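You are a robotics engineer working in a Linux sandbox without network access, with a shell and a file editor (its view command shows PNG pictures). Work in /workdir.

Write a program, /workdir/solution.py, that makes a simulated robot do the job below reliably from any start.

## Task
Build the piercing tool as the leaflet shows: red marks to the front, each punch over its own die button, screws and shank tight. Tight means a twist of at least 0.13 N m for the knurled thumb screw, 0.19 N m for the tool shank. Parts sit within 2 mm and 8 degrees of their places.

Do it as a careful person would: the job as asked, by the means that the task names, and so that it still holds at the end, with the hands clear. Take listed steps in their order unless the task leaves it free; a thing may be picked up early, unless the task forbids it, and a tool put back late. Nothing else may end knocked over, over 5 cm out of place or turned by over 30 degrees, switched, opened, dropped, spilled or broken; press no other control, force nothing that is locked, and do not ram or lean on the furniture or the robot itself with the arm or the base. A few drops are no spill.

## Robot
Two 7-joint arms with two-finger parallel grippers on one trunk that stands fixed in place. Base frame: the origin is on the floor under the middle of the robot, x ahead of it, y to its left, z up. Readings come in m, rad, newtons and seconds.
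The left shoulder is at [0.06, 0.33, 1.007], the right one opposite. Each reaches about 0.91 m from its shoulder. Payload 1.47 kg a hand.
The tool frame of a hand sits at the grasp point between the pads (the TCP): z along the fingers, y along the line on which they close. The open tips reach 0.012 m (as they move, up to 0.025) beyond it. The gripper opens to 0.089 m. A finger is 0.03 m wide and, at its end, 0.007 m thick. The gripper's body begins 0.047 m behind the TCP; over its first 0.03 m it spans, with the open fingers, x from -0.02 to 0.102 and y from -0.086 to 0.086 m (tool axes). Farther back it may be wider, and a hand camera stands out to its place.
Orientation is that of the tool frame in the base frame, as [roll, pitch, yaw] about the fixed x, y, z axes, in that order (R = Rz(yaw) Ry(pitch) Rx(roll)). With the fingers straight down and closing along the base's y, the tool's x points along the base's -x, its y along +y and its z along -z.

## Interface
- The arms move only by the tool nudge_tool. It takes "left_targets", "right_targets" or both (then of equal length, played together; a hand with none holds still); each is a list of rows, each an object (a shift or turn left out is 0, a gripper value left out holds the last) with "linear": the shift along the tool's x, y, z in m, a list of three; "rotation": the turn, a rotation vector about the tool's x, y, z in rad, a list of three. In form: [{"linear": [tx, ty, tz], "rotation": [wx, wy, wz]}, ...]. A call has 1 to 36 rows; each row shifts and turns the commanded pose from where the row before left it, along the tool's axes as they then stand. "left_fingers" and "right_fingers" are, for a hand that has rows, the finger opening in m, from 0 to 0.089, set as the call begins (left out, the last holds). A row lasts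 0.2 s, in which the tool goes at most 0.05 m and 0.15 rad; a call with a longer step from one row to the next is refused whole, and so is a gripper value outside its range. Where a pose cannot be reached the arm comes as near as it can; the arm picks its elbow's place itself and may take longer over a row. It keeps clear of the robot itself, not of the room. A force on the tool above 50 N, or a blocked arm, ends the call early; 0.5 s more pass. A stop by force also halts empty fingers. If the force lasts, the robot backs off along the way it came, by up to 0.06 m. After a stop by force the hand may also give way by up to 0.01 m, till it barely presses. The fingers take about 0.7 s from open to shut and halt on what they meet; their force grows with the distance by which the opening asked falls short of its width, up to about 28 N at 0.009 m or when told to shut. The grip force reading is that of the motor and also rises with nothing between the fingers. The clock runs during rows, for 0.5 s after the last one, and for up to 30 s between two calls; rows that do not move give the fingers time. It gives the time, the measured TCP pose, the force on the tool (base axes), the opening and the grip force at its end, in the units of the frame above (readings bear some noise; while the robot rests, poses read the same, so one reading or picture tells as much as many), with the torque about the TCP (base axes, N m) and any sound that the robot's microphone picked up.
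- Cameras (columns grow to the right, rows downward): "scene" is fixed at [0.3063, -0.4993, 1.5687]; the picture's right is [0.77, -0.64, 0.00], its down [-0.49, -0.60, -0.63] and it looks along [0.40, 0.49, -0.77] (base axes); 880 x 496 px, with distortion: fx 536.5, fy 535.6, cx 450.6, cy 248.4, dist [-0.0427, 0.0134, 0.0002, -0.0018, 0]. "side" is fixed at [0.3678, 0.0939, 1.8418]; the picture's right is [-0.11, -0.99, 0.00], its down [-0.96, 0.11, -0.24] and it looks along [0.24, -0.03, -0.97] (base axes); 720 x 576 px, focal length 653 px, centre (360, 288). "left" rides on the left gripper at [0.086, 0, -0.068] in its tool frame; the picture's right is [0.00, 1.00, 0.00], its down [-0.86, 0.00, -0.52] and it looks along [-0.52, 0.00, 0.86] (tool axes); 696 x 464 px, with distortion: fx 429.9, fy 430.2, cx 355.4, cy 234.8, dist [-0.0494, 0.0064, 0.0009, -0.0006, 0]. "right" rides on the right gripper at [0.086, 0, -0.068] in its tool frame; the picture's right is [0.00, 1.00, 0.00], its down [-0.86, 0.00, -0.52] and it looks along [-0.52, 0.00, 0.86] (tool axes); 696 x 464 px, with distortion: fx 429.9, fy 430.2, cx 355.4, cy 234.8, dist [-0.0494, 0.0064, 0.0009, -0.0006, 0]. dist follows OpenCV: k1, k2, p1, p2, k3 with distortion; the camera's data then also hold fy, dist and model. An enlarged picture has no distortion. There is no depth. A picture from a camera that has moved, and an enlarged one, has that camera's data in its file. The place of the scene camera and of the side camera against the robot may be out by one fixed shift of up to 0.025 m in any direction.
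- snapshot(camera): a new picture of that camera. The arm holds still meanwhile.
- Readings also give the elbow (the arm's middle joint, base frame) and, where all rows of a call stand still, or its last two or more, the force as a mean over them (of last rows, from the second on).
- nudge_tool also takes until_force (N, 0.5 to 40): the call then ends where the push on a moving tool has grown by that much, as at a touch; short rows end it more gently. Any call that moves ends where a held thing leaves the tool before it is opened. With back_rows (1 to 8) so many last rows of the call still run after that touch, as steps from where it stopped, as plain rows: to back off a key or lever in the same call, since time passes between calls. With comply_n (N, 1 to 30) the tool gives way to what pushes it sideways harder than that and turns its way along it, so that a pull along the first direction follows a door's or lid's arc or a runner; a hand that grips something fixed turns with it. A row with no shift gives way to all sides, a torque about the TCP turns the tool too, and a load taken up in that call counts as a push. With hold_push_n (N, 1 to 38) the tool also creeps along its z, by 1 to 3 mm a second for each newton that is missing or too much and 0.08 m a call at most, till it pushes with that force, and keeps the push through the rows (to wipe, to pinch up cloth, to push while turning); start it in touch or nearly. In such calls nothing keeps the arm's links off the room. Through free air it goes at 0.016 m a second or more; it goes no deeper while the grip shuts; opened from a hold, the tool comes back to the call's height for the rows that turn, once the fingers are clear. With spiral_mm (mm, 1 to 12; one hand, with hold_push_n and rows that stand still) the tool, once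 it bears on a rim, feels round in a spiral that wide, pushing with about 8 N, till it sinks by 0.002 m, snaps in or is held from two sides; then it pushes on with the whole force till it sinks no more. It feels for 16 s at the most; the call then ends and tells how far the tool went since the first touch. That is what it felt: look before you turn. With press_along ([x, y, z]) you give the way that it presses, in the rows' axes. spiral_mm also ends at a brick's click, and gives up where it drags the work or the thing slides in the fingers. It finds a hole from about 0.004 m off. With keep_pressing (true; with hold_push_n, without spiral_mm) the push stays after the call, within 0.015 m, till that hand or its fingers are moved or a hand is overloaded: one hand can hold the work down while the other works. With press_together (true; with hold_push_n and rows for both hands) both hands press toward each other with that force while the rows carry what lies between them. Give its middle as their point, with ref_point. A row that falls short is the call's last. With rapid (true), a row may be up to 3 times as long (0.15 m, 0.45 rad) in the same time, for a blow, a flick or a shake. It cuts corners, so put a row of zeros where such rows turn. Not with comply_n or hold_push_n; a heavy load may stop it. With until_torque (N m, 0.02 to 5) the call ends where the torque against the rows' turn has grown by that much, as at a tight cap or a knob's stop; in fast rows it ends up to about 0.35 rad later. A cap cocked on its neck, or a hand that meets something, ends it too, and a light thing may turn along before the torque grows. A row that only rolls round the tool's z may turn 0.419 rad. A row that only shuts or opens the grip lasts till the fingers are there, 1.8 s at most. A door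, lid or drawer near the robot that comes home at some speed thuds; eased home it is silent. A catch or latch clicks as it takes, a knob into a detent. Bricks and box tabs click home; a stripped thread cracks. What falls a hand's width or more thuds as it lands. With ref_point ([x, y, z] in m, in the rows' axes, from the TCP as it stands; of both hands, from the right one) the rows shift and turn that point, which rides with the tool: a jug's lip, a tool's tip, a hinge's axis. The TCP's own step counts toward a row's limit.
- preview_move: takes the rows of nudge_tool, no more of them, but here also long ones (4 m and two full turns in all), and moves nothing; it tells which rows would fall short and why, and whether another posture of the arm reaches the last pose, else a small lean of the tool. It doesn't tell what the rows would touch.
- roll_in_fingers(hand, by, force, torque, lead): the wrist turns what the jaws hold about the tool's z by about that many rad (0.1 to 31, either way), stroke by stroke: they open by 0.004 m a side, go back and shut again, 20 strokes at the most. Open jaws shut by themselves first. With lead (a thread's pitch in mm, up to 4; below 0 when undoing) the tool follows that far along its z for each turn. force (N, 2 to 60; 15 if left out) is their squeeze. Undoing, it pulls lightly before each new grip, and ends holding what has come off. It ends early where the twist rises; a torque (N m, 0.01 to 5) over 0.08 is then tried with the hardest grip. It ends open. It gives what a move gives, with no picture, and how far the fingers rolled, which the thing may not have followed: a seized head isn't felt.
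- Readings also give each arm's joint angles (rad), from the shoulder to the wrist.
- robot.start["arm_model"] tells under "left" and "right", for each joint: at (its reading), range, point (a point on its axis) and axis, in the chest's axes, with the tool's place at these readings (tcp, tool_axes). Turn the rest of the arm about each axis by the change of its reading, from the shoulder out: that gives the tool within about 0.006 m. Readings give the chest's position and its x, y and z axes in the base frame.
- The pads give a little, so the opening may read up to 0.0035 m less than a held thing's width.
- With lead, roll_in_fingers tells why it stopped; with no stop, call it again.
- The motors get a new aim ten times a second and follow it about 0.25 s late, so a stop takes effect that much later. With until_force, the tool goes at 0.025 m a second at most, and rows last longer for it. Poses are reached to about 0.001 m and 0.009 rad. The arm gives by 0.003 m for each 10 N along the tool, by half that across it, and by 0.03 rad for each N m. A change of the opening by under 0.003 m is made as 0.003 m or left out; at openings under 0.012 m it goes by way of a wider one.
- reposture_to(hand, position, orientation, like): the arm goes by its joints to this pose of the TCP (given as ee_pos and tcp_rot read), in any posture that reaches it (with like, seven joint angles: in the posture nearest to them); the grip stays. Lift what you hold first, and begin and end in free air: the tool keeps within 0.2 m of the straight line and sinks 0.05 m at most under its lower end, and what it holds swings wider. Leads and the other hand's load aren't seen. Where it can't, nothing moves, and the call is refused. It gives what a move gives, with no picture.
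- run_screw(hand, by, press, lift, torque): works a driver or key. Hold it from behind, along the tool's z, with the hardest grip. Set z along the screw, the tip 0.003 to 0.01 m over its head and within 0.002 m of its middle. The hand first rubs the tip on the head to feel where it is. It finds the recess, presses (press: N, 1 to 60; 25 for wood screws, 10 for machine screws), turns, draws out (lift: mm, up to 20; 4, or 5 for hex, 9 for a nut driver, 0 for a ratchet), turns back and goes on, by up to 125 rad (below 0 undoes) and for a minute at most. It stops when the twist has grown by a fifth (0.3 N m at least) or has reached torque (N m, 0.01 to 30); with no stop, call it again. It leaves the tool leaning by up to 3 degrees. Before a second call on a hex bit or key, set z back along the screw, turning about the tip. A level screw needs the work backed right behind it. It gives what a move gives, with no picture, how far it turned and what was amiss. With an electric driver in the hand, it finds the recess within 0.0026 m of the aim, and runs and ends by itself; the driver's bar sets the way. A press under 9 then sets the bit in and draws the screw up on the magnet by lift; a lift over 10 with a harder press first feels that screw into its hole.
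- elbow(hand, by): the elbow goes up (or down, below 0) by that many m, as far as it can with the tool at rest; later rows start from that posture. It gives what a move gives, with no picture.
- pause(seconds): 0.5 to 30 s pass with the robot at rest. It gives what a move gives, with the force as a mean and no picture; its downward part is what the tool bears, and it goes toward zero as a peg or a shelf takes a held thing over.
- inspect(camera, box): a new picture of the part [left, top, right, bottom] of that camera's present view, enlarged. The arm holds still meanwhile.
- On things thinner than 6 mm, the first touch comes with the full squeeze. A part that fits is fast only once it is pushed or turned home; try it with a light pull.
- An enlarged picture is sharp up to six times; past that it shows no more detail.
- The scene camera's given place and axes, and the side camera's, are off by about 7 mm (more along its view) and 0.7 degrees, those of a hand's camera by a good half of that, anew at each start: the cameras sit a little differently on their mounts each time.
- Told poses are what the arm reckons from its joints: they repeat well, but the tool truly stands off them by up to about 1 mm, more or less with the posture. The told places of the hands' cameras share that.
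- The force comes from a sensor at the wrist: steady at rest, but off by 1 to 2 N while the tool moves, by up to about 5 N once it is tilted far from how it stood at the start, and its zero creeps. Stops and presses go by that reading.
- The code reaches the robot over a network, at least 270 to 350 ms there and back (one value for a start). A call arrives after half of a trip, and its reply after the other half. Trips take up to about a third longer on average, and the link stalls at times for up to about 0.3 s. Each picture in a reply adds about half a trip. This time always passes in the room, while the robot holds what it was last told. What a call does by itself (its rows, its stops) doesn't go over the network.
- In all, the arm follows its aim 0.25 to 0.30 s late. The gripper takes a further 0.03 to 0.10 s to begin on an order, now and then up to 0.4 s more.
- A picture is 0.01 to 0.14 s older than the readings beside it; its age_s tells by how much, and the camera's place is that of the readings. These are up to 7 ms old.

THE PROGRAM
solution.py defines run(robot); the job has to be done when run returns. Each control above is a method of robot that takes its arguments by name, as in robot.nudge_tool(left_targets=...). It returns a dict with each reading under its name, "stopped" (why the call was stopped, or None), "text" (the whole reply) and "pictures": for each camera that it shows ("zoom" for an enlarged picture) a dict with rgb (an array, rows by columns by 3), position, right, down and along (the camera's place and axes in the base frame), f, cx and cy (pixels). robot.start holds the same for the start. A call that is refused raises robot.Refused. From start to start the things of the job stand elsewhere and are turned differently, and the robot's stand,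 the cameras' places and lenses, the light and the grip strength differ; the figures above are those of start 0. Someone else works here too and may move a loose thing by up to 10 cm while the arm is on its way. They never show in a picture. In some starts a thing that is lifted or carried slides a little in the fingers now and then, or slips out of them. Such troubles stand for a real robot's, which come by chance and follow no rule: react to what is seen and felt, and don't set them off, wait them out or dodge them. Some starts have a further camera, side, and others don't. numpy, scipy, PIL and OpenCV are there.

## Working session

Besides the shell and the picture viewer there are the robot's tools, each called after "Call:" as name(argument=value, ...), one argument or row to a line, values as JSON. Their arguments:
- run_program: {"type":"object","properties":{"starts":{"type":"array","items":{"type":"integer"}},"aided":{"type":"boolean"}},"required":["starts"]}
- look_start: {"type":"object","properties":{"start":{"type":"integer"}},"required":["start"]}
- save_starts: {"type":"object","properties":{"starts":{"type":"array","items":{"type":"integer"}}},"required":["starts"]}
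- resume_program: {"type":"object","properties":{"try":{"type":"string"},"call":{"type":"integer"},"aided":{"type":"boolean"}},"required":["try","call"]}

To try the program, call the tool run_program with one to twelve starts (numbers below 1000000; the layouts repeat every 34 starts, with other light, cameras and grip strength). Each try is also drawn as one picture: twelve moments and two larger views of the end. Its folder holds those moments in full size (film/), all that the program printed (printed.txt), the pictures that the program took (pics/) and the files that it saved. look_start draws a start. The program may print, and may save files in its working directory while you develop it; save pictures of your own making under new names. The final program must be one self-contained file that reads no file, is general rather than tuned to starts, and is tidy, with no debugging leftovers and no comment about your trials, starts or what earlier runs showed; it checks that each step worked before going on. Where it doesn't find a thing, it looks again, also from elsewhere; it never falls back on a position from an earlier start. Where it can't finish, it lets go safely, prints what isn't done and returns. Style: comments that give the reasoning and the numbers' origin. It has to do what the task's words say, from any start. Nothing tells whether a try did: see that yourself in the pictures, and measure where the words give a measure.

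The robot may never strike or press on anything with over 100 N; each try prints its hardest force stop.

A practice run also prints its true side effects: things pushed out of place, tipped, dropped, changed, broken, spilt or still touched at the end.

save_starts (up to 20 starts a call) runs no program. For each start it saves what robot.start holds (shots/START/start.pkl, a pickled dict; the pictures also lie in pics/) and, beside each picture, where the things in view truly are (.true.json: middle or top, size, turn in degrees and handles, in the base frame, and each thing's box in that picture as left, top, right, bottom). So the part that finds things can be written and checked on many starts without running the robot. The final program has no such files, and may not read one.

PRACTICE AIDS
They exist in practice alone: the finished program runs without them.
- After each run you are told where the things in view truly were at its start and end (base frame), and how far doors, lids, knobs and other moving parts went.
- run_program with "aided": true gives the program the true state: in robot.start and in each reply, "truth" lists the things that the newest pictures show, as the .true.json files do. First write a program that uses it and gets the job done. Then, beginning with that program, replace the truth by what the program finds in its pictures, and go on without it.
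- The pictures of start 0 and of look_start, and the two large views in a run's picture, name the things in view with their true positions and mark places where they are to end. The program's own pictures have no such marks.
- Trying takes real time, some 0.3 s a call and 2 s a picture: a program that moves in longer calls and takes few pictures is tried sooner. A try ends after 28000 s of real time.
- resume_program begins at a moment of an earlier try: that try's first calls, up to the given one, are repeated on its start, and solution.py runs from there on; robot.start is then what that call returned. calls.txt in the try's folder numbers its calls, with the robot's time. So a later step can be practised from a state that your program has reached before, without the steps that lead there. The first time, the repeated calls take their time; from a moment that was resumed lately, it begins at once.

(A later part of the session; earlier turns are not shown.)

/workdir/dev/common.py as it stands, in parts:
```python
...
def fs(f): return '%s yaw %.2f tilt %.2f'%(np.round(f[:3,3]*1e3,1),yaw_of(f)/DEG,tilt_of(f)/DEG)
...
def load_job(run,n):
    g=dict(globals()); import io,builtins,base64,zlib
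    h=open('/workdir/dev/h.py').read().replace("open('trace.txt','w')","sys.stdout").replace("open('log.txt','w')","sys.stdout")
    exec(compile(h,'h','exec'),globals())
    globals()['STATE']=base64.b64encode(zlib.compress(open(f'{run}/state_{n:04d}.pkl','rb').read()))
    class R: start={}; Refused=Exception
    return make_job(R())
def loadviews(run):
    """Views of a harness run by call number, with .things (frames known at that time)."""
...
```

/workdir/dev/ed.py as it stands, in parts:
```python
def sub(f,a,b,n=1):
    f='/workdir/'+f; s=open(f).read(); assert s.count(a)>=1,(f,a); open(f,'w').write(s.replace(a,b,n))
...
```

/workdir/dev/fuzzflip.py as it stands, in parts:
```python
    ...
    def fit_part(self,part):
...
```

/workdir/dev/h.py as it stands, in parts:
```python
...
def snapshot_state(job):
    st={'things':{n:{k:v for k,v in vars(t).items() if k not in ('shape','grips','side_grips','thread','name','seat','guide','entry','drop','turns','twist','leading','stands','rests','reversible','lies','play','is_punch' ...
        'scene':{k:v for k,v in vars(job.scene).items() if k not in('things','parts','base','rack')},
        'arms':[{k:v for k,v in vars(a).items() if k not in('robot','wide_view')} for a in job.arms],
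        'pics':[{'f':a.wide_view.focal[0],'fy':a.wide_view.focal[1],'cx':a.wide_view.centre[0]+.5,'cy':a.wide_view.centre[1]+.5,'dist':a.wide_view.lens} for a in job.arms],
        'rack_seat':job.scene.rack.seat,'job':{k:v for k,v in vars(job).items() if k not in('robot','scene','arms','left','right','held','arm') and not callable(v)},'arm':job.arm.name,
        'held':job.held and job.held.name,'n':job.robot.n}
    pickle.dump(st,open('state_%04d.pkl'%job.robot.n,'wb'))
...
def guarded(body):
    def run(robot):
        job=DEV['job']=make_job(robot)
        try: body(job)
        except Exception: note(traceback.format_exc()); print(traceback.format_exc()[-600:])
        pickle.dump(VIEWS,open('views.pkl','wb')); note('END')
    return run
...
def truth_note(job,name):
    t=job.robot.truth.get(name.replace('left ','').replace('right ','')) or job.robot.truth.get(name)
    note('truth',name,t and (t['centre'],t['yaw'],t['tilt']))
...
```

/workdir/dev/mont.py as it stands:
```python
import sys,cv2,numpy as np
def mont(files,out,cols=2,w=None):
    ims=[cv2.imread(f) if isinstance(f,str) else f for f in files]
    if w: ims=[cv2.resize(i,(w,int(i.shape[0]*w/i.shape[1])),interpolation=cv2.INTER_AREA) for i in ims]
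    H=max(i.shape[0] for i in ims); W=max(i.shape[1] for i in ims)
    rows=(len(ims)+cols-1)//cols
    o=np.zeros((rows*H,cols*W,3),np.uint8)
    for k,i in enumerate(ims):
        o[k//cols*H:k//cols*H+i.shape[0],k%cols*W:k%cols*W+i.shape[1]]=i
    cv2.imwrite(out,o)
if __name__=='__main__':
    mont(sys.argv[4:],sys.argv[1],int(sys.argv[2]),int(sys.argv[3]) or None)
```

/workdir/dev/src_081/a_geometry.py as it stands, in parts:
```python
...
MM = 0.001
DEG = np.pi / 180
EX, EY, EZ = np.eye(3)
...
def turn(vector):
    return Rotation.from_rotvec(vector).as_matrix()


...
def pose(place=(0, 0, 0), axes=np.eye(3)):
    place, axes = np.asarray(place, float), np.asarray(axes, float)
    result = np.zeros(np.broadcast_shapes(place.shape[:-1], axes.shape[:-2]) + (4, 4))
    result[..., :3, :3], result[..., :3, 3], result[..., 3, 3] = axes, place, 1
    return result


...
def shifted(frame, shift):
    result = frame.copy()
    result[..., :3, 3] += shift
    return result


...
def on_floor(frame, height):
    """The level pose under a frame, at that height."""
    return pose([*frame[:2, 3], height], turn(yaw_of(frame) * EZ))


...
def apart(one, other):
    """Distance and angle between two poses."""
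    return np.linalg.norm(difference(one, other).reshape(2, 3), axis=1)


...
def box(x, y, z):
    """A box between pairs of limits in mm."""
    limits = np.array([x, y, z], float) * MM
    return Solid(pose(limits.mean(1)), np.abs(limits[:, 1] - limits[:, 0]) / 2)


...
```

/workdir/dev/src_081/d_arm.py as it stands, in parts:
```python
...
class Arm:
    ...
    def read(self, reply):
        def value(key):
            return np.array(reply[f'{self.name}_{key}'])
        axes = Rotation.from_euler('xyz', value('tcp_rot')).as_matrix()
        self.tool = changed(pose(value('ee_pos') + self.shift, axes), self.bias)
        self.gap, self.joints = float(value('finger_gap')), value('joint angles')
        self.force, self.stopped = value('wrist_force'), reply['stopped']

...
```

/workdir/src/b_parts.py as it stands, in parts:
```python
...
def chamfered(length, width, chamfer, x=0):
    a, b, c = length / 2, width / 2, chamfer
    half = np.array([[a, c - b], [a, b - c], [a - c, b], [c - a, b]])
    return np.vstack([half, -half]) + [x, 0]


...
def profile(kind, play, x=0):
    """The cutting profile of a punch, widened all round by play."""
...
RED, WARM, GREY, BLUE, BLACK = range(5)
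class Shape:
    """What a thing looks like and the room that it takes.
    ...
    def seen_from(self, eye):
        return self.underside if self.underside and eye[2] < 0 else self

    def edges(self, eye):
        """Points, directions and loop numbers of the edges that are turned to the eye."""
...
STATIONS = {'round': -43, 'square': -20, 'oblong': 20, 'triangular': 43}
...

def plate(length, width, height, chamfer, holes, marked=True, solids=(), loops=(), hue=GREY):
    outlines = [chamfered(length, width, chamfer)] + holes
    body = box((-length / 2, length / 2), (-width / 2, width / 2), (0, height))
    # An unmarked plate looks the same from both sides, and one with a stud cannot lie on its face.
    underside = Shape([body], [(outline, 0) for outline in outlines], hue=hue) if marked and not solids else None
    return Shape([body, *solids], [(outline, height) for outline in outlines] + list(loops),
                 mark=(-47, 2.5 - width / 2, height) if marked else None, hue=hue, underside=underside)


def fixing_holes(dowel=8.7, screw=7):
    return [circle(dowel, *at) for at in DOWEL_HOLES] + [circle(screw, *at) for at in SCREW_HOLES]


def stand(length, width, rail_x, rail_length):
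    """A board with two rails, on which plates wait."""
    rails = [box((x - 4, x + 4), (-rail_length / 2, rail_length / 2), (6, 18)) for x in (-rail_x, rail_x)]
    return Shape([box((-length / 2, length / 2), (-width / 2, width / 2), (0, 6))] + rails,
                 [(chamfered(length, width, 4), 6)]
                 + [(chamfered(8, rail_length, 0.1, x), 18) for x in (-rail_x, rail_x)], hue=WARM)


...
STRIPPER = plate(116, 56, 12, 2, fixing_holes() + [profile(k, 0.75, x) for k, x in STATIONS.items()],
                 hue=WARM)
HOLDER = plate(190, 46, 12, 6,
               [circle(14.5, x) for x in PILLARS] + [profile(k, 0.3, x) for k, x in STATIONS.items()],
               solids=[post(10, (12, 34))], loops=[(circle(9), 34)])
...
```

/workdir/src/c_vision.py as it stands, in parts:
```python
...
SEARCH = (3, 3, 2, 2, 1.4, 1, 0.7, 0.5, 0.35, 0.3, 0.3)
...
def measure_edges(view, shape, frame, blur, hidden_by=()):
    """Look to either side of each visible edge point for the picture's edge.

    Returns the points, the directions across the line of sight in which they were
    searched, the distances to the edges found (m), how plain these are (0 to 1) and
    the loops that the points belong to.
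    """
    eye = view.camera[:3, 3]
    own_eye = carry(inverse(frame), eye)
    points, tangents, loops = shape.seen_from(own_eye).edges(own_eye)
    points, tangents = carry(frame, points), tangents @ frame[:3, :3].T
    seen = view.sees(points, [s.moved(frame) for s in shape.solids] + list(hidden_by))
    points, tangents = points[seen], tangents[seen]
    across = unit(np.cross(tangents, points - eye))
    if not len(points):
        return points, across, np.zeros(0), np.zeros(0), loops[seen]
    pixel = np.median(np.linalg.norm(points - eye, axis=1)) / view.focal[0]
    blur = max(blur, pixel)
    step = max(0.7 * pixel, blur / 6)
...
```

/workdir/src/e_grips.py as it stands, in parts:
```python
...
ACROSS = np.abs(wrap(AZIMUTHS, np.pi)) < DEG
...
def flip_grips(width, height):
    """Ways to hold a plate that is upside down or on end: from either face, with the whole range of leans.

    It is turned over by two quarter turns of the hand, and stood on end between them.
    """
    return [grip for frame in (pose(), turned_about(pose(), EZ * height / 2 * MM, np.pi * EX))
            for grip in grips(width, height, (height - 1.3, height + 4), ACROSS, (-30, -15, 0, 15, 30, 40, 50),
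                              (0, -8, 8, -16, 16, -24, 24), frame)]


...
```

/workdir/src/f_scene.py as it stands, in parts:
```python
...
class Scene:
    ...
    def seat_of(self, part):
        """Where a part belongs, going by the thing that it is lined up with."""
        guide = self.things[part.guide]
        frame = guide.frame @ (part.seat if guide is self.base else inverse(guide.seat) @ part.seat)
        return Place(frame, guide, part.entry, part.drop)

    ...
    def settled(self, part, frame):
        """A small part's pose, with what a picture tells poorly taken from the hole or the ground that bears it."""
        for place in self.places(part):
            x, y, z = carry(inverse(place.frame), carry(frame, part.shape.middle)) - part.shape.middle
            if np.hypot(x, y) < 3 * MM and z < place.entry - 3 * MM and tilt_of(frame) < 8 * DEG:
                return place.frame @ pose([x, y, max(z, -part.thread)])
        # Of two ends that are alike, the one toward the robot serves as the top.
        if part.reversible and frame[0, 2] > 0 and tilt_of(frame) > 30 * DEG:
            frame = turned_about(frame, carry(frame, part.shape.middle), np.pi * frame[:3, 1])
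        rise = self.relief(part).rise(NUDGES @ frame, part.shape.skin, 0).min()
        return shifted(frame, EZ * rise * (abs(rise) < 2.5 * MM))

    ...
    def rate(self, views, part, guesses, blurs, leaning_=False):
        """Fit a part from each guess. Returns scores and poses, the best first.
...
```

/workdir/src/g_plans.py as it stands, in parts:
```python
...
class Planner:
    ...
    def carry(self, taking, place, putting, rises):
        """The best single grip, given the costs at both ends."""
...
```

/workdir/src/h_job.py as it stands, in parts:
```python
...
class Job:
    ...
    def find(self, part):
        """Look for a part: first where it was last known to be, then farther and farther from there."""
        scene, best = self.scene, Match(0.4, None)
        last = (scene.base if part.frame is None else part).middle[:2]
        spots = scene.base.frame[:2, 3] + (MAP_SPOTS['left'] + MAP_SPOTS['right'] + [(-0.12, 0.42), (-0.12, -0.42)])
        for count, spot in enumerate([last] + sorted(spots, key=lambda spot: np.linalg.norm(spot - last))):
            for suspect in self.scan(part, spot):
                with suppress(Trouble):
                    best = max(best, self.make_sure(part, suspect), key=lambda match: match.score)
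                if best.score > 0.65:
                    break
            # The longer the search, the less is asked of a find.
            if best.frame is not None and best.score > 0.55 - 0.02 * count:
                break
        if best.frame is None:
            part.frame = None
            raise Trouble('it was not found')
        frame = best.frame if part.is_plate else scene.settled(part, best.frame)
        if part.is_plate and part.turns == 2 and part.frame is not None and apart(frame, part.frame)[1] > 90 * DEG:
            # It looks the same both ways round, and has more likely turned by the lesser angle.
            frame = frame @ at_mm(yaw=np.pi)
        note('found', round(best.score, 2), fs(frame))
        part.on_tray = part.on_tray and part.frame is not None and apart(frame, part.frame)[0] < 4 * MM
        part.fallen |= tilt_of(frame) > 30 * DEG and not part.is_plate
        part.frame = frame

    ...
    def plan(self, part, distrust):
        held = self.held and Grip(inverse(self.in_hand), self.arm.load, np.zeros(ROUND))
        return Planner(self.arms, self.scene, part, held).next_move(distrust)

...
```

Call:
resume_program(
  try="081_start110",
  call=331,
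  aided=true,
)

```text
start 110: the program ran to its end; ended at 2031 s after 390 calls; force stops 0; side effects: none; picture: runs/084_start110/film.png
truly, at the start (base frame, m): packing plate middle [0.553, 0.427, 0.761], turned -98.0 degrees; die plate middle [0.638, 0.414, 0.764], turned -98.0 degrees; stripper plate middle [0.891, 0.412, 0.746], turned 90.0 degrees; punch holder middle [0.74, 0.471, 0.771], turned 75.0 degrees; backing plate middle [0.561, 0.101, 0.762], turned -82.0 degrees; round die button middle [0.596, -0.134, 0.77], turned -84.0 degrees; round punch middle [0.655, -0.128, 0.772], turned -84.0 degrees; square die button middle [0.602, -0.184, 0.77], turned -84.0 degrees; square punch middle [0.66, -0.178, 0.772], turned -84.0 degrees; oblong die button middle [0.607, -0.234, 0.77], turned -84.0 degrees; oblong punch middle [0.666, -0.228, 0.772], turned -84.0 degrees; triangular die button middle [0.612, -0.284, 0.77], turned -84.0 degrees; triangular punch middle [0.671, -0.277, 0.772], turned -84.0 degrees; dowel pin middle [0.71, -0.122, 0.769], turned -84.0 degrees; die spring middle [0.769, -0.116, 0.792], turned -84.0 degrees; dowel pin middle [0.715, -0.172, 0.769], turned -84.0 degrees
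truly, at the end (base frame, m): packing plate middle [0.711, 0.13, 0.765], turned -90.0 degrees; die plate middle [0.711, 0.129, 0.774], turned -90.0 degrees; stripper plate middle [0.604, 0.256, 0.746], turned 126.0 degrees; punch holder middle [0.74, 0.471, 0.771], turned 75.0 degrees; backing plate middle [0.56, 0.102, 0.762], turned -82.0 degrees; round die button middle [0.712, 0.173, 0.774], turned -88.0 degrees; round punch middle [0.655, -0.128, 0.772], turned -84.0 degrees; square die button middle [0.712, 0.149, 0.774], turned -91.0 degrees; square punch middle [0.66, -0.178, 0.772], turned -84.0 degrees; oblong die button middle [0.712, 0.109, 0.774], turned -92.0 degrees; oblong punch middle [0.666, -0.228, 0.772], turned -84.0 degrees; triangular die button middle [0.712, 0.087, 0.774], turned -92.0 degrees; triangular punch middle [0.671, -0.277, 0.772], turned -84.0 degrees; dowel pin middle [0.692, 0.161, 0.774], turned -90.0 degrees; die spring middle [0.769, -0.116, 0.792], turned -84.0 degrees; dowel pin middle [0.73, 0.081, 0.774], turned -91.0 degrees
stripper plate: no hand can get at it
stripper plate: no hand can get at it
stripper plate: no hand can get at it
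stripper plate: no hand can get at it
```

```bash
cd /workdir; cut -c1-170 runs/084_start110/log.txt | grep -v '^[0-9]* \(wide\|suspect\|sure\)' | head -120; grep -c . runs/084_start110/log.txt; tail -3 runs/084_start110/calls.txt
```

```text
51 found 0.72 [622.6  96.3 749. ] yaw 97.15 tilt 179.17
51   truth [([623.0, 97.0, 746.0], 97.0, 180)] mid [622.6  96.3 743. ] [ 0.01  0.01 -1.  ]
51 stripper plate PUSH 20.3 r az-143 l-19 at [-72  -3   1] w0 d0.0 spare 131 76 tw -34 -23 to [608 215 751] y-173
55 seen [ 0.09  0.23 -0.68] [ 1.37 -0.44 -0.07] 0.8
58 seen [-0.08 -0.12  0.79] [ 0.56 -0.12  0.16] 0.76
59 down [ 0.   -0.51  0.63] [-0.18  0.13 -0.15] [ 0.5 -1.2 -0.6] None
60 pushed [ 0.  -2.6  0.6] None [607.7 215.5 750.6] yaw 97.15 tilt 180.00
73 mapped [-0.53  0.06  0.  ] [0.   0.   0.27] [607.7 215.5 750.6] yaw 97.15 tilt 180.00 [739.5 467.6 752. ] yaw 74.55 tilt 8.73 [559.9 102.1 755.1] yaw -81.67 tilt 1.00
82 found 0.73 [611.  203.6 749.1] yaw 94.10 tilt 177.82
82   truth [([612.0, 204.0, 746.0], 94.0, 180)] mid [611.2 203.6 743.1] [ 0.04  0.01 -1.  ]
82 stripper plate PUSH 16.7 l az-26 l0 at [-81  12   7] w0 d0.0 spare 120 128 tw 40 44 to [606 239 751] y-165
84 seen [ 0.09  0.47 -0.09] [1.64 0.66 0.56] 0.51
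87 seen [ 0.09 -0.41  0.19] [-0.12  0.11  0.17] 0.85
88 down [-0.2  -0.35 -0.91] [-0.26 -0.01 -0.07] [-0.2 -0.2 -0.2] None
89 pushed [ 0.7 -1.1 -0.3] None [606.2 239.4 750.6] yaw 105.49 tilt 180.00
99 mapped [-0.1   0.15  0.  ] [ 0.   -0.   -0.11] [606.2 239.4 750.6] yaw 105.49 tilt 180.00 [739.7 467.4 752.3] yaw 74.60 tilt 8.61 [559.8 101.9 754.9] yaw -81.65 tilt 1
108 found 0.74 [604.7 237.6 749.1] yaw 104.59 tilt 177.49
108   truth [([605.0, 238.0, 746.0], 105.0, 180)] mid [604.9 237.7 743.1] [ 0.04  0.01 -1.  ]
108 stripper plate PUSH 16.1 l az-45 l2 at [-80 -14   7] w0 d0.0 spare 147 154 tw 13 15 to [605 258 751] y-164
110 seen [-0.96  0.17 -1.01] [0.95 0.73 0.38] 0.5
113 seen [-0.4  -0.15 -0.01] [0.18 0.68 0.37] 0.46
114 down [ 0.06  0.1  -0.18] [-0.29  0.26  0.15] [0.  0.4 0.2] None
115 pushed [-0.3 -1.   0.4] None [604.8 257.6 750.6] yaw 106.38 tilt 180.00
126 mapped [-0.59  0.27  0.  ] [0.   0.   0.13] [604.8 257.6 750.6] yaw 106.38 tilt 180.00 [739.7 467.6 752.2] yaw 74.55 tilt 8.83 [559.6 102.2 755.1] yaw -81.66 tilt 0.5
135 found 0.72 [604.4 252.1 749. ] yaw 101.86 tilt 177.70
135   truth [([605.0, 253.0, 746.0], 102.0, 180)] mid [604.7 252.2 743. ] [ 0.04  0.02 -1.  ]
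135 stripper plate PUSH 15.8 l az-78 l-33 at [46 55  1] w0 d0.0 spare 270 294 tw -4 -4 to [596 252 751] y-156
137 seen [-0.07 -0.45  0.6 ] [ 1.02 -0.35 -0.02] 0.69
140 seen [-0.05  0.31  2.04] [-0.23  1.01  0.95] 0.7
141 down [0.   0.15 0.02] [-0.03  0.04  0.07] [0.5 0.2 0.2] None
142 pushed [2.8 1.  3.9] None [595.9 252.2 750.6] yaw 114.32 tilt 180.00
152 mapped [-0.52  0.13  0.  ] [0.   0.   0.05] [595.9 252.2 750.6] yaw 114.32 tilt 180.00 [739.5 467.7 752.2] yaw 74.54 tilt 8.83 [559.8 102.3 755.1] yaw -81.68 tilt 0.7
161 found 0.72 [598.2 250.9 749. ] yaw 111.09 tilt 177.51
161   truth [([599.0, 251.0, 746.0], 111.0, 180)] mid [598.4 251.  743. ] [ 0.04  0.02 -1.  ]
161 stripper plate PUSH 15.8 l az-99 l-33 at [40 54  1] w0 d0.0 spare 261 285 tw -51 -52 to [590 249 751] y-146
163 seen [ 0.18 -0.24  2.8 ] [-0.41  0.04 -0.11] 0.77
166 seen [-0.4  -0.27 -0.42] [ 0.06 -0.22  0.83] 0.95
167 down [-0.05 -0.25  0.41] [ 0.09  0.08 -0.1 ] [0.  1.  0.3] None
168 pushed [1.8 1.7 3.8] None [589.8 249.5 750.6] yaw 123.55 tilt 180.00
179 mapped [-0.55  0.09  0.  ] [0.   0.   0.25] [589.8 249.5 750.6] yaw 123.55 tilt 180.00 [739.7 467.7 752.3] yaw 74.64 tilt 8.38 [559.6 101.8 754.8] yaw -81.58 tilt 0.2
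188 found 0.71 [591.3 247.8 749.1] yaw 121.63 tilt 178.95
188   truth [([592.0, 248.0, 746.0], 122.0, 180)] mid [591.4 247.8 743.1] [ 0.01  0.01 -1.  ]
188 stripper plate PUSH 15.7 l az-58 l-19 at [  2 -42   1] w0 d0.0 spare 305 292 tw -15 -12 to [605 262 751] y-152
190 seen [ 0.37 -0.56  0.18] [ 0.6   0.62 -0.11] 0.83
193 seen [-0.15  0.04  0.1 ] [ 0.25 -0.28 -0.  ] 0.78
194 down [-0.33 -0.13 -0.25] [0.16 0.11 0.05] [0.5 0.3 0. ] None
195 pushed [-1.7 -1.4  2.8] None [605.3 261.6 750.6] yaw 117.90 tilt 180.00
207 mapped [-0.63  0.26  0.  ] [0.   0.   0.32] [605.3 261.6 750.6] yaw 117.90 tilt 180.00 [739.7 467.6 752.3] yaw 74.55 tilt 8.65 [560.2 102.3 755.3] yaw -81.64 tilt 0.9
216 found 0.71 [605.2 255.2 748.8] yaw 111.26 tilt 177.99
216   truth [([606.0, 256.0, 746.0], 111.0, 180)] mid [605.4 255.3 742.8] [ 0.03  0.02 -1.  ]
216 stripper plate PUSH 15.7 l az-69 l-33 at [43 55  1] w0 d0.0 spare 277 301 tw -3 -3 to [597 254 751] y-146
218 seen [ 0.01 -0.66  0.15] [ 0.78 -0.39 -0.06] 0.67
221 seen [ 0.07  0.2  -0.15] [ 0.25 -0.37 -0.02] 0.62
222 down [ 0.12 -0.04 -0.27] [ 0.25  0.02 -0.16] [ 0.7  0.4 -0.3] None
223 pushed [2.3 1.4 3.6] None [596.7 253.8 750.6] yaw 123.72 tilt 180.00
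234 mapped [-0.31  2.42  0.  ] [ 0.  -0.  -0.1] [596.7 253.8 750.6] yaw 123.72 tilt 180.00 [739.6 467.7 752.1] yaw 74.57 tilt 8.53 [559.8 101.8 754.9] yaw -81.61 tilt 0.3
243 found 0.72 [599.5 251.8 749.3] yaw 120.48 tilt 177.97
243   truth [([600.0, 253.0, 746.0], 121.0, 180)] mid [599.6 252.  743.3] [ 0.03  0.02 -1.  ]
243 stripper plate PUSH 15.8 l az-30 l-19 at [75  8  3] w0 d0.0 spare 291 271 tw 37 35 to [609 242 751] y-159
245 seen [ 0.45 -0.13 -0.09] [ 1.23 -0.67 -0.13] 0.78
248 seen [ 0.07 -0.39 -0.24] [-0.05  0.27  0.07] 0.7
249 down [-0.46  0.22 -0.03] [ 0.18  0.25 -0.06] [ 0.8  0.1 -0.3] None
250 pushed [-0.8 -0.1  2.6] None [609.  241.9 750.6] yaw 110.86 tilt 180.00
264 mapped [-0.26  0.35  0.  ] [ 0.    0.   -0.01] [609.  241.9 750.6] yaw 110.86 tilt 180.00 [739.5 467.6 752.5] yaw 74.61 tilt 8.52 [559.9 102.3 755.1] yaw -81.69 tilt 
273 found 0.74 [608.6 241.3 749.1] yaw 115.17 tilt 179.30
273   truth [([609.0, 242.0, 746.0], 115.0, 180)] mid [608.6 241.3 743.1] [ 0.    0.01 -1.  ]
273 stripper plate PUSH 15.9 l az-35 l-0 at [-80  -8   6] w0 d0.0 spare 126 136 tw 14 16 to [605 261 751] y-153
275 seen [-1.75  0.73 -1.77] [ 1.42 -0.13  0.13] 0.56
278 seen [-0.82  0.8  -0.29] [-0.56  0.97 -0.72] 0.56
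279 down [ 0.15  0.06 -0.23] [-0.15 -0.04 -0.15] [0.6 0.  0.3] None
280 pushed [0.5 0.  0.2] None [604.6 260.8 750.6] yaw 116.96 tilt 180.00
292 mapped [-0.52  0.    0.  ] [0.   0.   0.24] [604.6 260.8 750.6] yaw 116.96 tilt 180.00 [739.5 467.7 752.2] yaw 74.61 tilt 8.52 [559.8 102.2 755.1] yaw -81.64 tilt 0.7
301 found 0.73 [603.9 255.1 749.6] yaw 116.28 tilt 178.81
301   truth [([604.0, 256.0, 746.0], 116.0, 180)] mid [604.  255.2 743.6] [ 0.02  0.01 -1.  ]
301 TROUBLE stripper plate no hand can get at it
312 found 0.71 [604.1 255.3 749.6] yaw 116.32 tilt 179.93
312   truth [([604.0, 256.0, 746.0], 116.0, 180)] mid [604.2 255.3 743.6] [ 0.  0. -1.]
312 TROUBLE stripper plate no hand can get at it
323 found 0.72 [603.9 255.1 749.4] yaw 116.28 tilt 179.01
323   truth [([604.0, 256.0, 746.0], 116.0, 180)] mid [604.  255.2 743.4] [ 0.01  0.01 -1.  ]
323 TROUBLE stripper plate no hand can get at it
334 found 0.72 [604.2 255.2 749.5] yaw 116.21 tilt 179.62
334   truth [([604.0, 256.0, 746.0], 116.0, 180)] mid [604.2 255.3 743.5] [ 0.01  0.   -1.  ]
334 TROUBLE stripper plate no hand can get at it
345 found 0.72 [603.8 255.1 749.2] yaw 116.23 tilt 178.42
345   truth [([604.0, 256.0, 746.0], 116.0, 180)] mid [603.9 255.2 743.2] [ 0.02  0.02 -1.  ]
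345 stripper plate PUSH 15.8 l az-94 l-33 at [38 54  0] w0 d0.0 spare 261 284 tw -50 -51 to [595 253 751] y-141
347 seen [ 0.41 -0.01  2.43] [-1.31 -0.14 -0.09] 0.75
350 seen [-0.31  0.08 -0.21] [-0.16 -0.55  0.56] 0.94
351 down [-0.35  0.6  -0.28] [ 0.07 -0.14 -0.08] [ 0.2  0.1 -0.1] None
352 pushed [2.2 1.3 3.3] None [595.4 252.9 750.6] yaw 128.69 tilt 180.00
363 mapped [-0.32 -0.01  0.  ] [ 0.    0.   -0.03] [595.4 252.9 750.6] yaw 128.69 tilt 180.00 [739.7 467.5 752.4] yaw 74.60 tilt 8.65 [559.8 102.4 755.3] yaw -81.68 tilt 
372 found 0.71 [597.  251.2 748.9] yaw 126.38 tilt 178.32
372   truth [([598.0, 252.0, 746.0], 127.0, 180)] mid [597.1 251.4 742.9] [ 0.01  0.03 -1.  ]
372 stripper plate PUSH 15.6 l az-54 l-19 at [  3 -42   1] w0 d0.0 spare 298 287 tw -15 -12 to [610 266 751] y-147
374 seen [ 0.38 -0.23  0.08] [ 0.74 -0.11 -0.14] 0.83
377 seen [ 0.06 -0.01  0.13] [ 0.44 -0.01  0.  ] 0.78
378 down [-0.09 -0.24 -0.22] [ 0.3   0.35 -0.07] [ 0.7 -0.5 -0.1] None
379 pushed [-0.5 -0.1  2.9] None [609.8 266.3 750.6] yaw 122.65 tilt 180.00
391 mapped [-0.49  0.28  0.  ] [0.   0.   0.26] [609.8 266.3 750.6] yaw 122.65 tilt 180.00 [739.7 467.6 752.1] yaw 74.56 tilt 8.61 [559.9 102.  755.1] yaw -81.66 tilt 1.3
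400 found 0.72 [610.4 260.2 749.2] yaw 115.66 tilt 178.69
400   truth [([611.0, 261.0, 746.0], 116.0, 180)] mid [610.5 260.3 743.2] [ 0.02  0.01 -1.  ]
400 stripper plate PUSH 15.8 l az-94 l-34 at [38 54  0] w0 d0.0 spare 255 277 tw -49 -51 to [602 256 751] y-142
402 seen [ 0.56 -0.17  3.91] [-1.13  0.81 -0.28] 0.76
405 seen [-0.53 -0.03 -1.31] [-0.12 -0.93  0.69] 0.94
406 down [-0.26  0.1  -0.2 ] [-0.    0.24  0.18] [0.7 0.3 0.2] None
407 pushed [2.6 1.4 3.1] None [601.9 255.6 750.6] yaw 127.79 tilt 180.00
418 mapped [-0.39  0.12  0.  ] [0.   0.   0.15] [601.9 255.6 750.6] yaw 127.79 tilt 180.00 [739.5 468.  751.8] yaw 74.57 tilt 8.53 [559.6 102.  754.6] yaw -81.67 tilt 0.8
427 found 0.7 [603.5 255.2 748.9] yaw 126.24 tilt 178.54
427   truth [([604.0, 256.0, 746.0], 126.0, 180)] mid [603.6 255.3 742.9] [ 0.01  0.02 -1.  ]
427 done False
428 END
199
719 2023.5 s nudge_tool
720 2023.8 s inspect
721 2030.6 s nudge_tool
```

```bash
cd /workdir && python3 - <<'E'
exec(open('dev/ed.py').read())
sub('src/b_parts.py',"""def plate(length, width, height, chamfer, holes, marked=True, solids=(), loops=(), hue=GREY):
    outlines = [chamfered(length, width, chamfer)] + holes
    body = box((-length / 2, length / 2), (-width / 2, width / 2), (0, height))
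    # An unmarked plate looks the same from both sides, and one with a stud cannot lie on its face.
    underside = Shape([body], [(outline, 0) for outline in outlines], hue=hue) if marked and not solids else None
    return Shape([body, *solids], [(outline, height) for outline in outlines] + list(loops),
                 mark=(-47, 2.5 - width / 2, height) if marked else None, hue=hue, underside=underside)
""","""def plate(length, width, height, chamfer, holes, marked=True, solids=(), loops=(), hue=GREY, channel=0):
    \"\"\"channel: the depth of a groove along its underside, into which the holes on its middle line open.\"\"\"
    outline, sides = chamfered(length, width, chamfer), np.outer([length, width], [-0.5, 0.5])
    below = [(outline, 0)] + [(hole, channel * (np.abs(hole[:, 1]).max() < width / 4)) for hole in holes]
    # An unmarked plate looks the same from both sides, and one with a stud cannot lie on its face.
    underside = Shape([box(*sides, (channel, height))], below, hue=hue) if marked and not solids else None
    return Shape([box(*sides, (0, height)), *solids], [(loop, height) for loop in [outline] + holes] + list(loops),
                 mark=(-47, 2.5 - width / 2, height) if marked else None, hue=hue, underside=underside)
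""")
sub('src/b_parts.py',"""                 hue=WARM)
HOLDER""","""                 hue=WARM, channel=3)
HOLDER""")
sub('src/c_vision.py',"""    points, tangents, loops = shape.seen_from(own_eye).edges(own_eye)
""","""    shape = shape.seen_from(own_eye)
    points, tangents, loops = shape.edges(own_eye)
""")
sub('src/f_scene.py',"""        \"\"\"A small part's pose, with what a picture tells poorly taken from the hole or the ground that bears it.\"\"\"
""","""        \"\"\"A part's pose, with what a picture tells poorly taken from the hole or the ground that bears it.\"\"\"
        if part.is_plate:
            flat = on_floor(frame, self.table) @ (part.flips[0] if frame[2, 2] < 0 else pose())
            moves = carry(flat, part.shape.hull) - carry(frame, part.shape.hull)
            return flat if np.abs(moves).max() < 3.5 * MM else frame
""")
sub('src/h_job.py',"frame = best.frame if part.is_plate else scene.settled(part, best.frame)","frame = scene.settled(part, best.frame)")
sub('src/e_grips.py',"(height - 1.3, height + 4), ACROSS","(0.7 * height, height + 3), ACROSS")
E
cat > /tmp/t1.py <<'E'
exec(open('/workdir/dev/common.py').read())
run='runs/084_start110'; job=load_job(run,427); sc=job.scene; part=sc.parts[8]; V=loadviews(run)
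def note(*a,**k): pass
import re
L=open(run+'/log.txt').read().split('\n')
finds=[int(l.split()[0]) for l in L if ' found ' in l]; truths=[eval(re.search(r'truth (\[.*?\)\])',l).group(1))[0] for l in L if ' truth ' in l]
ns=sorted(V)
for ch in (2.5,3,4):
  part.shape=plate(116,56,12,2,fixing_holes()+[profile(k,0.75,x) for k,x in STATIONS.items()],hue=WARM,channel=ch)
  for n,t in list(zip(finds,truths))[:5]:
    vs=[V[k] for k in ns if k<=n][-3:]
    f=pose(np.array(t[0])*MM,turn(EZ*t[1]*DEG))@pose(axes=turn(np.pi*EX))@pose(-part.shape.middle); part.frame=f
    m=sc.rate(vs,part,[f],SEARCH[2:])[0]; print(ch,n,round(m.score,2),fs(m.frame),'|',fs(sc.settled(part,m.frame)))
print(sc.table)
part.shape=STRIPPER
for n,t in list(zip(finds,truths))[:3]:
    part.frame=sc.settled(part,pose(np.array(t[0])*MM,turn(EZ*t[1]*DEG))@pose(axes=turn(np.pi*EX))@pose(-part.shape.middle))
    for a in job.arms: a.tried=[]
    p=job.plan(part,0); print(fs(part.frame),type(p).__name__,p.cost,p.arm.name,fs(p.end if hasattr(p,'end') else p.place.frame))
E
timeout 120 python3 /tmp/t1.py
```

```text
2.5 51 0.82 [622.6  96.3 749.3] yaw 97.15 tilt 178.96 | [622.6  96.3 750.6] yaw 97.15 tilt 180.00
2.5 82 0.82 [611.  203.6 749.5] yaw 94.16 tilt 178.05 | [611.  203.6 750.6] yaw 94.16 tilt 180.00
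2.5 108 0.85 [604.7 237.6 749.4] yaw 104.56 tilt 179.05 | [604.7 237.6 750.6] yaw 104.56 tilt 180.00
2.5 135 0.84 [604.5 252.2 749.4] yaw 101.86 tilt 178.48 | [604.5 252.2 750.6] yaw 101.86 tilt 180.00
2.5 161 0.83 [598.3 250.9 749.7] yaw 111.09 tilt 179.63 | [598.3 250.9 750.6] yaw 111.09 tilt 180.00
3 51 0.83 [622.6  96.3 749.3] yaw 97.15 tilt 179.00 | [622.6  96.3 750.6] yaw 97.15 tilt 180.00
3 82 0.83 [611.1 203.6 749.6] yaw 94.17 tilt 178.43 | [611.1 203.6 750.6] yaw 94.17 tilt 180.00
3 108 0.86 [604.8 237.6 749.5] yaw 104.57 tilt 179.32 | [604.8 237.6 750.6] yaw 104.57 tilt 180.00
3 135 0.84 [604.5 252.2 749.6] yaw 101.86 tilt 178.34 | [604.5 252.2 750.6] yaw 101.86 tilt 180.00
3 161 0.85 [598.3 250.9 749.7] yaw 111.10 tilt 179.71 | [598.3 250.9 750.6] yaw 111.10 tilt 180.00
4 51 0.83 [622.6  96.2 749.7] yaw 97.14 tilt 178.16 | [622.6  96.2 750.6] yaw 97.14 tilt 180.00
4 82 0.85 [611.2 203.6 750.2] yaw 94.18 tilt 179.99 | [611.2 203.6 750.6] yaw 94.18 tilt 180.00
4 108 0.87 [604.8 237.7 750. ] yaw 104.58 tilt 179.93 | [604.8 237.7 750.6] yaw 104.58 tilt 180.00
4 135 0.86 [604.7 252.2 750.1] yaw 101.87 tilt 179.77 | [604.7 252.2 750.6] yaw 101.87 tilt 180.00
4 161 0.86 [598.2 250.9 750. ] yaw 111.11 tilt 179.80 | [598.2 250.9 750.6] yaw 111.11 tilt 180.00
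0.7386246590597644
[623.   97.  750.6] yaw 97.00 tilt 180.00 Drag 31.840460730624883 right [623.  217.  750.6] yaw 97.00 tilt 180.00
[612.  204.  750.6] yaw 94.00 tilt 180.00 Carry 15.232134771705631 right [ 525.9 -256.2  796.6] yaw 90.00 tilt 90.00
[605.  238.  750.6] yaw 105.00 tilt 180.00 Carry 13.398371973432367 left [528.9 235.  796.6] yaw -120.00 tilt 90.00
```

```bash
cd /workdir && sed -i 's/hue=WARM, channel=3)/hue=WARM, channel=4)/' src/b_parts.py && cat > dev/m101.py <<'E'
def stage(job,k):
    sc=job.scene
    for a in job.arms: a.read(job.robot.start); a.aim=a.tool; a.parked=apart(a.tool,a.park)[0]<0.03
    for p in sc.parts[:k]: p.frame=shifted(sc.seat_of(p).frame,-EZ*p.thread); p.seated=p.done=True; p.on_tray=False
def capped(job,most):
    advance=job.advance; count=[0]
    def adv(part):
        count[0]+=1; snapshot_state(job)
        if count[0]>most or job.troubles>2: raise RuntimeError('cap')
        advance(part); truth_note(job,part.name)
    job.advance=adv
def body(job):
    stage(job,8); capped(job,5); part=job.scene.parts[8]; part.frame=None; part.may_be_over=True; job.arm=job.left
    note('done',job.fit_part(part)); snapshot_state(job)
run=guarded(body)
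E
dev/build.sh dev/st.py dev/h.py dev/m101.py
```

```text
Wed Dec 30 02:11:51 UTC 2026
```

Call:
resume_program(
  try="081_start110",
  call=331,
  aided=true,
)

```text
start 110: the program ran to its end; ended at 1065 s after 106 calls; force stops 0; side effects: none; picture: runs/085_start110/film.png
truly, at the start (base frame, m): packing plate middle [0.553, 0.427, 0.761], turned -98.0 degrees; die plate middle [0.638, 0.414, 0.764], turned -98.0 degrees; stripper plate middle [0.891, 0.412, 0.746], turned 90.0 degrees; punch holder middle [0.74, 0.471, 0.771], turned 75.0 degrees; backing plate middle [0.561, 0.101, 0.762], turned -82.0 degrees; round die button middle [0.596, -0.134, 0.77], turned -84.0 degrees; round punch middle [0.655, -0.128, 0.772], turned -84.0 degrees; square die button middle [0.602, -0.184, 0.77], turned -84.0 degrees; square punch middle [0.66, -0.178, 0.772], turned -84.0 degrees; oblong die button middle [0.607, -0.234, 0.77], turned -84.0 degrees; oblong punch middle [0.666, -0.228, 0.772], turned -84.0 degrees; triangular die button middle [0.612, -0.284, 0.77], turned -84.0 degrees; triangular punch middle [0.671, -0.277, 0.772], turned -84.0 degrees; dowel pin middle [0.71, -0.122, 0.769], turned -84.0 degrees; die spring middle [0.769, -0.116, 0.792], turned -84.0 degrees; dowel pin middle [0.715, -0.172, 0.769], turned -84.0 degrees
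truly, at the end (base frame, m): packing plate middle [0.711, 0.13, 0.765], turned -90.0 degrees; die plate middle [0.711, 0.13, 0.774], turned -90.0 degrees; stripper plate middle [0.712, 0.13, 0.787], turned -90.0 degrees; punch holder middle [0.74, 0.471, 0.771], turned 75.0 degrees; backing plate middle [0.56, 0.102, 0.762], turned -82.0 degrees; round die button middle [0.712, 0.173, 0.774], turned -88.0 degrees; round punch middle [0.655, -0.128, 0.772], turned -84.0 degrees; square die button middle [0.712, 0.149, 0.774], turned -91.0 degrees; square punch middle [0.66, -0.178, 0.772], turned -84.0 degrees; oblong die button middle [0.712, 0.109, 0.774], turned -92.0 degrees; oblong punch middle [0.666, -0.228, 0.772], turned -84.0 degrees; triangular die button middle [0.712, 0.087, 0.774], turned -92.0 degrees; triangular punch middle [0.671, -0.277, 0.772], turned -84.0 degrees; dowel pin middle [0.692, 0.161, 0.774], turned -90.0 degrees; die spring middle [0.769, -0.116, 0.792], turned -84.0 degrees; dowel pin middle [0.73, 0.081, 0.774], turned -90.0 degrees
```

```bash
cd /workdir; cut -c1-170 runs/085_start110/log.txt | grep -v '^[0-9]* \(wide\|sure\|mapped\)' | head -90
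```

```text
43 suspect 0.92 [622.6  96.4 748.5] yaw 97.09 tilt 179.37
49 found 0.83 [622.6  96.3 750.6] yaw 97.11 tilt 180.00
49   truth [([623.0, 97.0, 746.0], 97.0, 180)] mid [622.6  96.3 744.6] [ 0.  0. -1.]
49 stripper plate PUSH 31.8 r az-120 l-20 at [-25  -2  -7] w15 d0.0 spare 121 45 tw -2 7 to [623 216 751] y-173
53 seen [-0.07 -0.09  1.13] [-0.34  0.03 -0.06] 0.9
56 seen [ 0.17 -0.03  0.09] [-0.2   0.01  0.1 ] 0.9
57 down [-0.15 -0.25 -0.92] [-0.24  0.18  0.11] [-0.3 -1.3  1.9] None
58 dragged [-1.5 -3.7 15.1] None [2.66 1.26 5.08] [-0.15  0.8   0.23] [622.6 216.3 750.6] yaw 97.11 tilt 180.00
74 suspect 0.86 [628.5 192.5 748. ] yaw 89.73 tilt 178.85
80 found 0.86 [628.4 192.5 750.6] yaw 89.61 tilt 180.00
80   truth [([629.0, 193.0, 746.0], 90.0, 180)] mid [628.4 192.5 744.6] [ 0. -0. -1.]
80 truth stripper plate ([0.629, 0.193, 0.746], 90.0, 180)
80 stripper plate PUSH 18.5 l az-70 l-35 at [ -4  11 -10] w89 d0.0 spare 254 288 tw 11 -31 to [598 244 751] y-150
83 seen [ 0.06 -0.04  1.74] [-0.71  0.92  0.17] 0.89
86 seen [-0.13 -0.19 -0.2 ] [-0.58 -0.32 -0.06] 0.89
87 down [ 0.67 -0.26 -1.09] [-0.25 -0.06  0.11] [-0.8 -0.1  1.7] None
88 dragged [ 0.5 -3.2 15.6] None [1.57 5.58 4.4 ] [-1.45  0.82 -0.61] [598.4 244.4 750.6] yaw 119.61 tilt 180.00
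104 suspect 0.89 [608.8 244.1 748.3] yaw 110.28 tilt 179.31
110 found 0.82 [608.6 243.9 750.6] yaw 110.18 tilt 180.00
110   truth [([609.0, 244.0, 746.0], 110.0, 180)] mid [608.6 243.9 744.6] [ 0.  0. -1.]
110 truth stripper plate ([0.609, 0.244, 0.746], 110.0, 180)
110 stripper plate  13.4 l az-0 l30 at [8 0 1] w56 d0.0 spare 95 380 tw 54 -93 to [511 237 797] y120
112 seen [1.81 0.48 0.12] [-0.13  0.08 -0.05] 0.91
115 seen [0.33 0.07 0.25] [ 0.04  0.01 -0.07] 0.86
116 down [-0.11 -0.66  0.09] [0.01 0.1  0.25] [-1.   0.6  1. ] None
117 shut [0.3 0.7 1.2] 0.056
121 held [ 0.23 -0.04  0.06] [ 0.05 -0.1   0.19] 0.6
123 set down [ 0.76 -0.44 -0.43] [-0.23 -0.5  -0.01] [ 0.3  0.6 -3.3] stopped in row 20 (l
125 truth stripper plate ([0.516, 0.239, 0.798], -53.0, 90)
125 stripper plate  3.6 l az0 l25 at [-4  0 10] w56 d0.6 spare 23 68 tw -42 83 to [711 130 780] y-0
127 seen [-1.21 -0.89 -1.87] [ 0.   -0.33  0.03] 0.91
130 seen [-0.04  0.15  0.52] [-0.03  0.37  0.03] 0.95
131 down [-0.26  0.41 -0.03] [ 0.22  0.03 -0.13] [-0.9 -2.3 -0.8] None
132 shut [-0.6 -2.1 -0.9] 0.056
135 held [-0.01 -0.11 -0.79] [ 0.03  0.15 -0.16] 0.73
135 guide [0.02 0.19 0.07] [-0.   -0.    0.08] 0.81
140 held [-0.04 -0.01 -0.11] [ 0.01  0.31 -0.07] 0.81
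140 guide [-0.03  0.3  -0.43] [-0. -0.  0.] 0.82
140 miss [-0.15  0.3  19.08] [0.09 0.19 0.13]
141 went to [-0.37  0.32  0.97] [0.05 0.19 0.11] [-0.1 -1.8 -6. ] None
144 placed [-0.18  0.61 -0.91] [-0.02  0.03  0.05] 0.86 [np.float64(0.82), np.float64(0.81), np.float64(0.32), np.float64(0.2)]
144 truth stripper plate ([0.712, 0.13, 0.787], -90.0, 0)
144 done True
144 END
```

```bash
cd /workdir && R=runs/085_start110; python3 dev/mont.py v/flip.png 3 520 $R/film/08_*.png $R/film/09_*.png $R/film/10_*.png $R/n0121_held.jpg $R/n0127_seen.jpg $R/n0130_seen.jpg; ls $R/film $R/*.pkl; grep -E '^(11[6-9]|12[0-9]|13[0-5]) ' $R/trace.txt | cut -c1-230; sed -n 95,110p $R/calls.txt | head -3; wc -l $R/calls.txt
```

```text
runs/085_start110/state_0049.pkl
runs/085_start110/state_0080.pkl
runs/085_start110/state_0110.pkl
runs/085_start110/state_0125.pkl
runs/085_start110/state_0144.pkl
runs/085_start110/views.pkl

runs/085_start110/film:
00_767s.png
01_811s.png
02_811s.png
03_866s.png
04_866s.png
05_913s.png
06_913s.png
07_964s.png
08_964s.png
09_1015s.png
10_1015s.png
11_1065s.png
116 993.0 nudge l 3 {'until_force': 8} [609.4 244.6 766.9] [ 0.64  0.85 -0.44  1.5  -0.1   1.17 -0.89] F [-1.   0.6  1. ] T [-0.14 -0.15 -0.06] gap 0.0635 
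117 994.9 nudge l 1 {'left_fingers': 0.0} [609.1 244.4 766.9] [ 0.64  0.85 -0.44  1.5  -0.1   1.18 -0.88] F [0.3 0.7 1.2] T [-0.22 -0.08 -0.03] gap 0.056 
118 996.9 nudge l 2 {'until_force': 25} [609.3 244.5 791.8] [ 0.64  0.8  -0.45  1.5  -0.11  1.22 -0.89] F [-1.1  0.8 -4.2] T [-0.16 -0.17 -0.08] gap 0.056 
119 998.3 elbow l 0 {'by': 0.3} [609.3 244.3 792.4] [ 0.54  0.77 -0.3   1.5  -0.22  1.23 -0.83] F [-0.9  0.5 -4.1] T [-0.13 -0.13 -0.06] gap 0.056 left hand out of reach, approached as far as the arm can: row 1
120 1004.8 nudge l 27 {} [496.  229.3 891.2] [ 0.57 -0.06 -0.02  2.6  -1.65  0.87  2.43] F [ 0.   1.3 -4.9] T [-0.14  0.11 -0.16] gap 0.056 
122 1008.9 nudge l 6 {} [496.6 228.2 829.7] [ 0.57  0.15 -0.01  2.56 -1.78  0.9   2.64] F [-0.1  1.  -4.6] T [-0.14  0.13 -0.13] gap 0.056 
123 1013.6 nudge l 20 {'until_force': 10} [496.9 228.4 798.7] [ 0.57  0.26 -0.01  2.54 -1.84  0.93  2.75] F [ 0.3  0.6 -3.3] T [-0.13  0.1  -0.12] gap 0.056 stopped in row 20 (left hand): the force on the tool changed by as much a
124 1014.9 nudge l 1 {'left_fingers': 0.064} [497.  228.4 798.8] [ 0.57  0.26 -0.01  2.54 -1.84  0.92  2.75] F [-0.3  1.   0.1] T [-0.06  0.   -0.14] gap 0.0635 
125 1017.6 nudge l 9 {} [497.1 228.9 889.9] [ 0.55 -0.05 -0.01  2.6  -1.66  0.87  2.44] F [-0.4  1.1  0.2] T [-0.08  0.   -0.16] gap 0.0635 
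126 1023.0 nudge l 21 {'left_fingers': 0.089} [536.2 251.7 900.9] [-0.02  1.04 -0.14  0.88  0.59  2.26  0.48] F [-1.2 -2.  -0.4] T [ 0.11 -0.04 -0.18] gap 0.0887 
128 1024.9 nudge l 1 {'left_fingers': 0.064} [536.2 251.7 900.8] [-0.02  1.04 -0.14  0.88  0.59  2.26  0.48] F [-1.2 -2.1 -0.4] T [ 0.11 -0.04 -0.18] gap 0.0635 
129 1026.8 nudge l 5 {} [535.3 249.1 937.4] [-0.03  1.   -0.13  0.85  0.61  2.32  0.53] F [-1.2 -2.3 -0.7] T [ 0.11  0.   -0.21] gap 0.0635 
131 1033.4 nudge l 7 {'until_force': 8} [535.2 249.8 810.7] [ 0.01  1.17 -0.17  0.9   0.59  2.14  0.41] F [-0.9 -2.3 -0.8] T [ 0.1   0.04 -0.22] gap 0.0635 
132 1035.3 nudge l 1 {'left_fingers': 0.0} [535.1 250.  810.7] [ 0.01  1.17 -0.17  0.9   0.59  2.14  0.41] F [-0.6 -2.1 -0.9] T [ 0.08  0.06 -0.25] gap 0.056 
133 1037.4 nudge l 2 {'until_force': 25} [535.3 249.7 835.7] [ 0.01  1.13 -0.17  0.91  0.59  2.17  0.42] F [-1.  -2.1 -5.5] T [ 0.17 -0.11 -0.21] gap 0.056 
134 1044.9 nudge l 32 {} [711.5 143.3 879.9] [ 0.04  0.76  0.17  1.26  0.35  1.08 -1.57] F [ 0.5 -1.1 -5.5] T [ 0.19  0.06 -0.05] gap 0.056 
95 237.3 s nudge_tool
96 238.7 s nudge_tool
97 239.0 s snapshot
437 runs/085_start110/calls.txt
```

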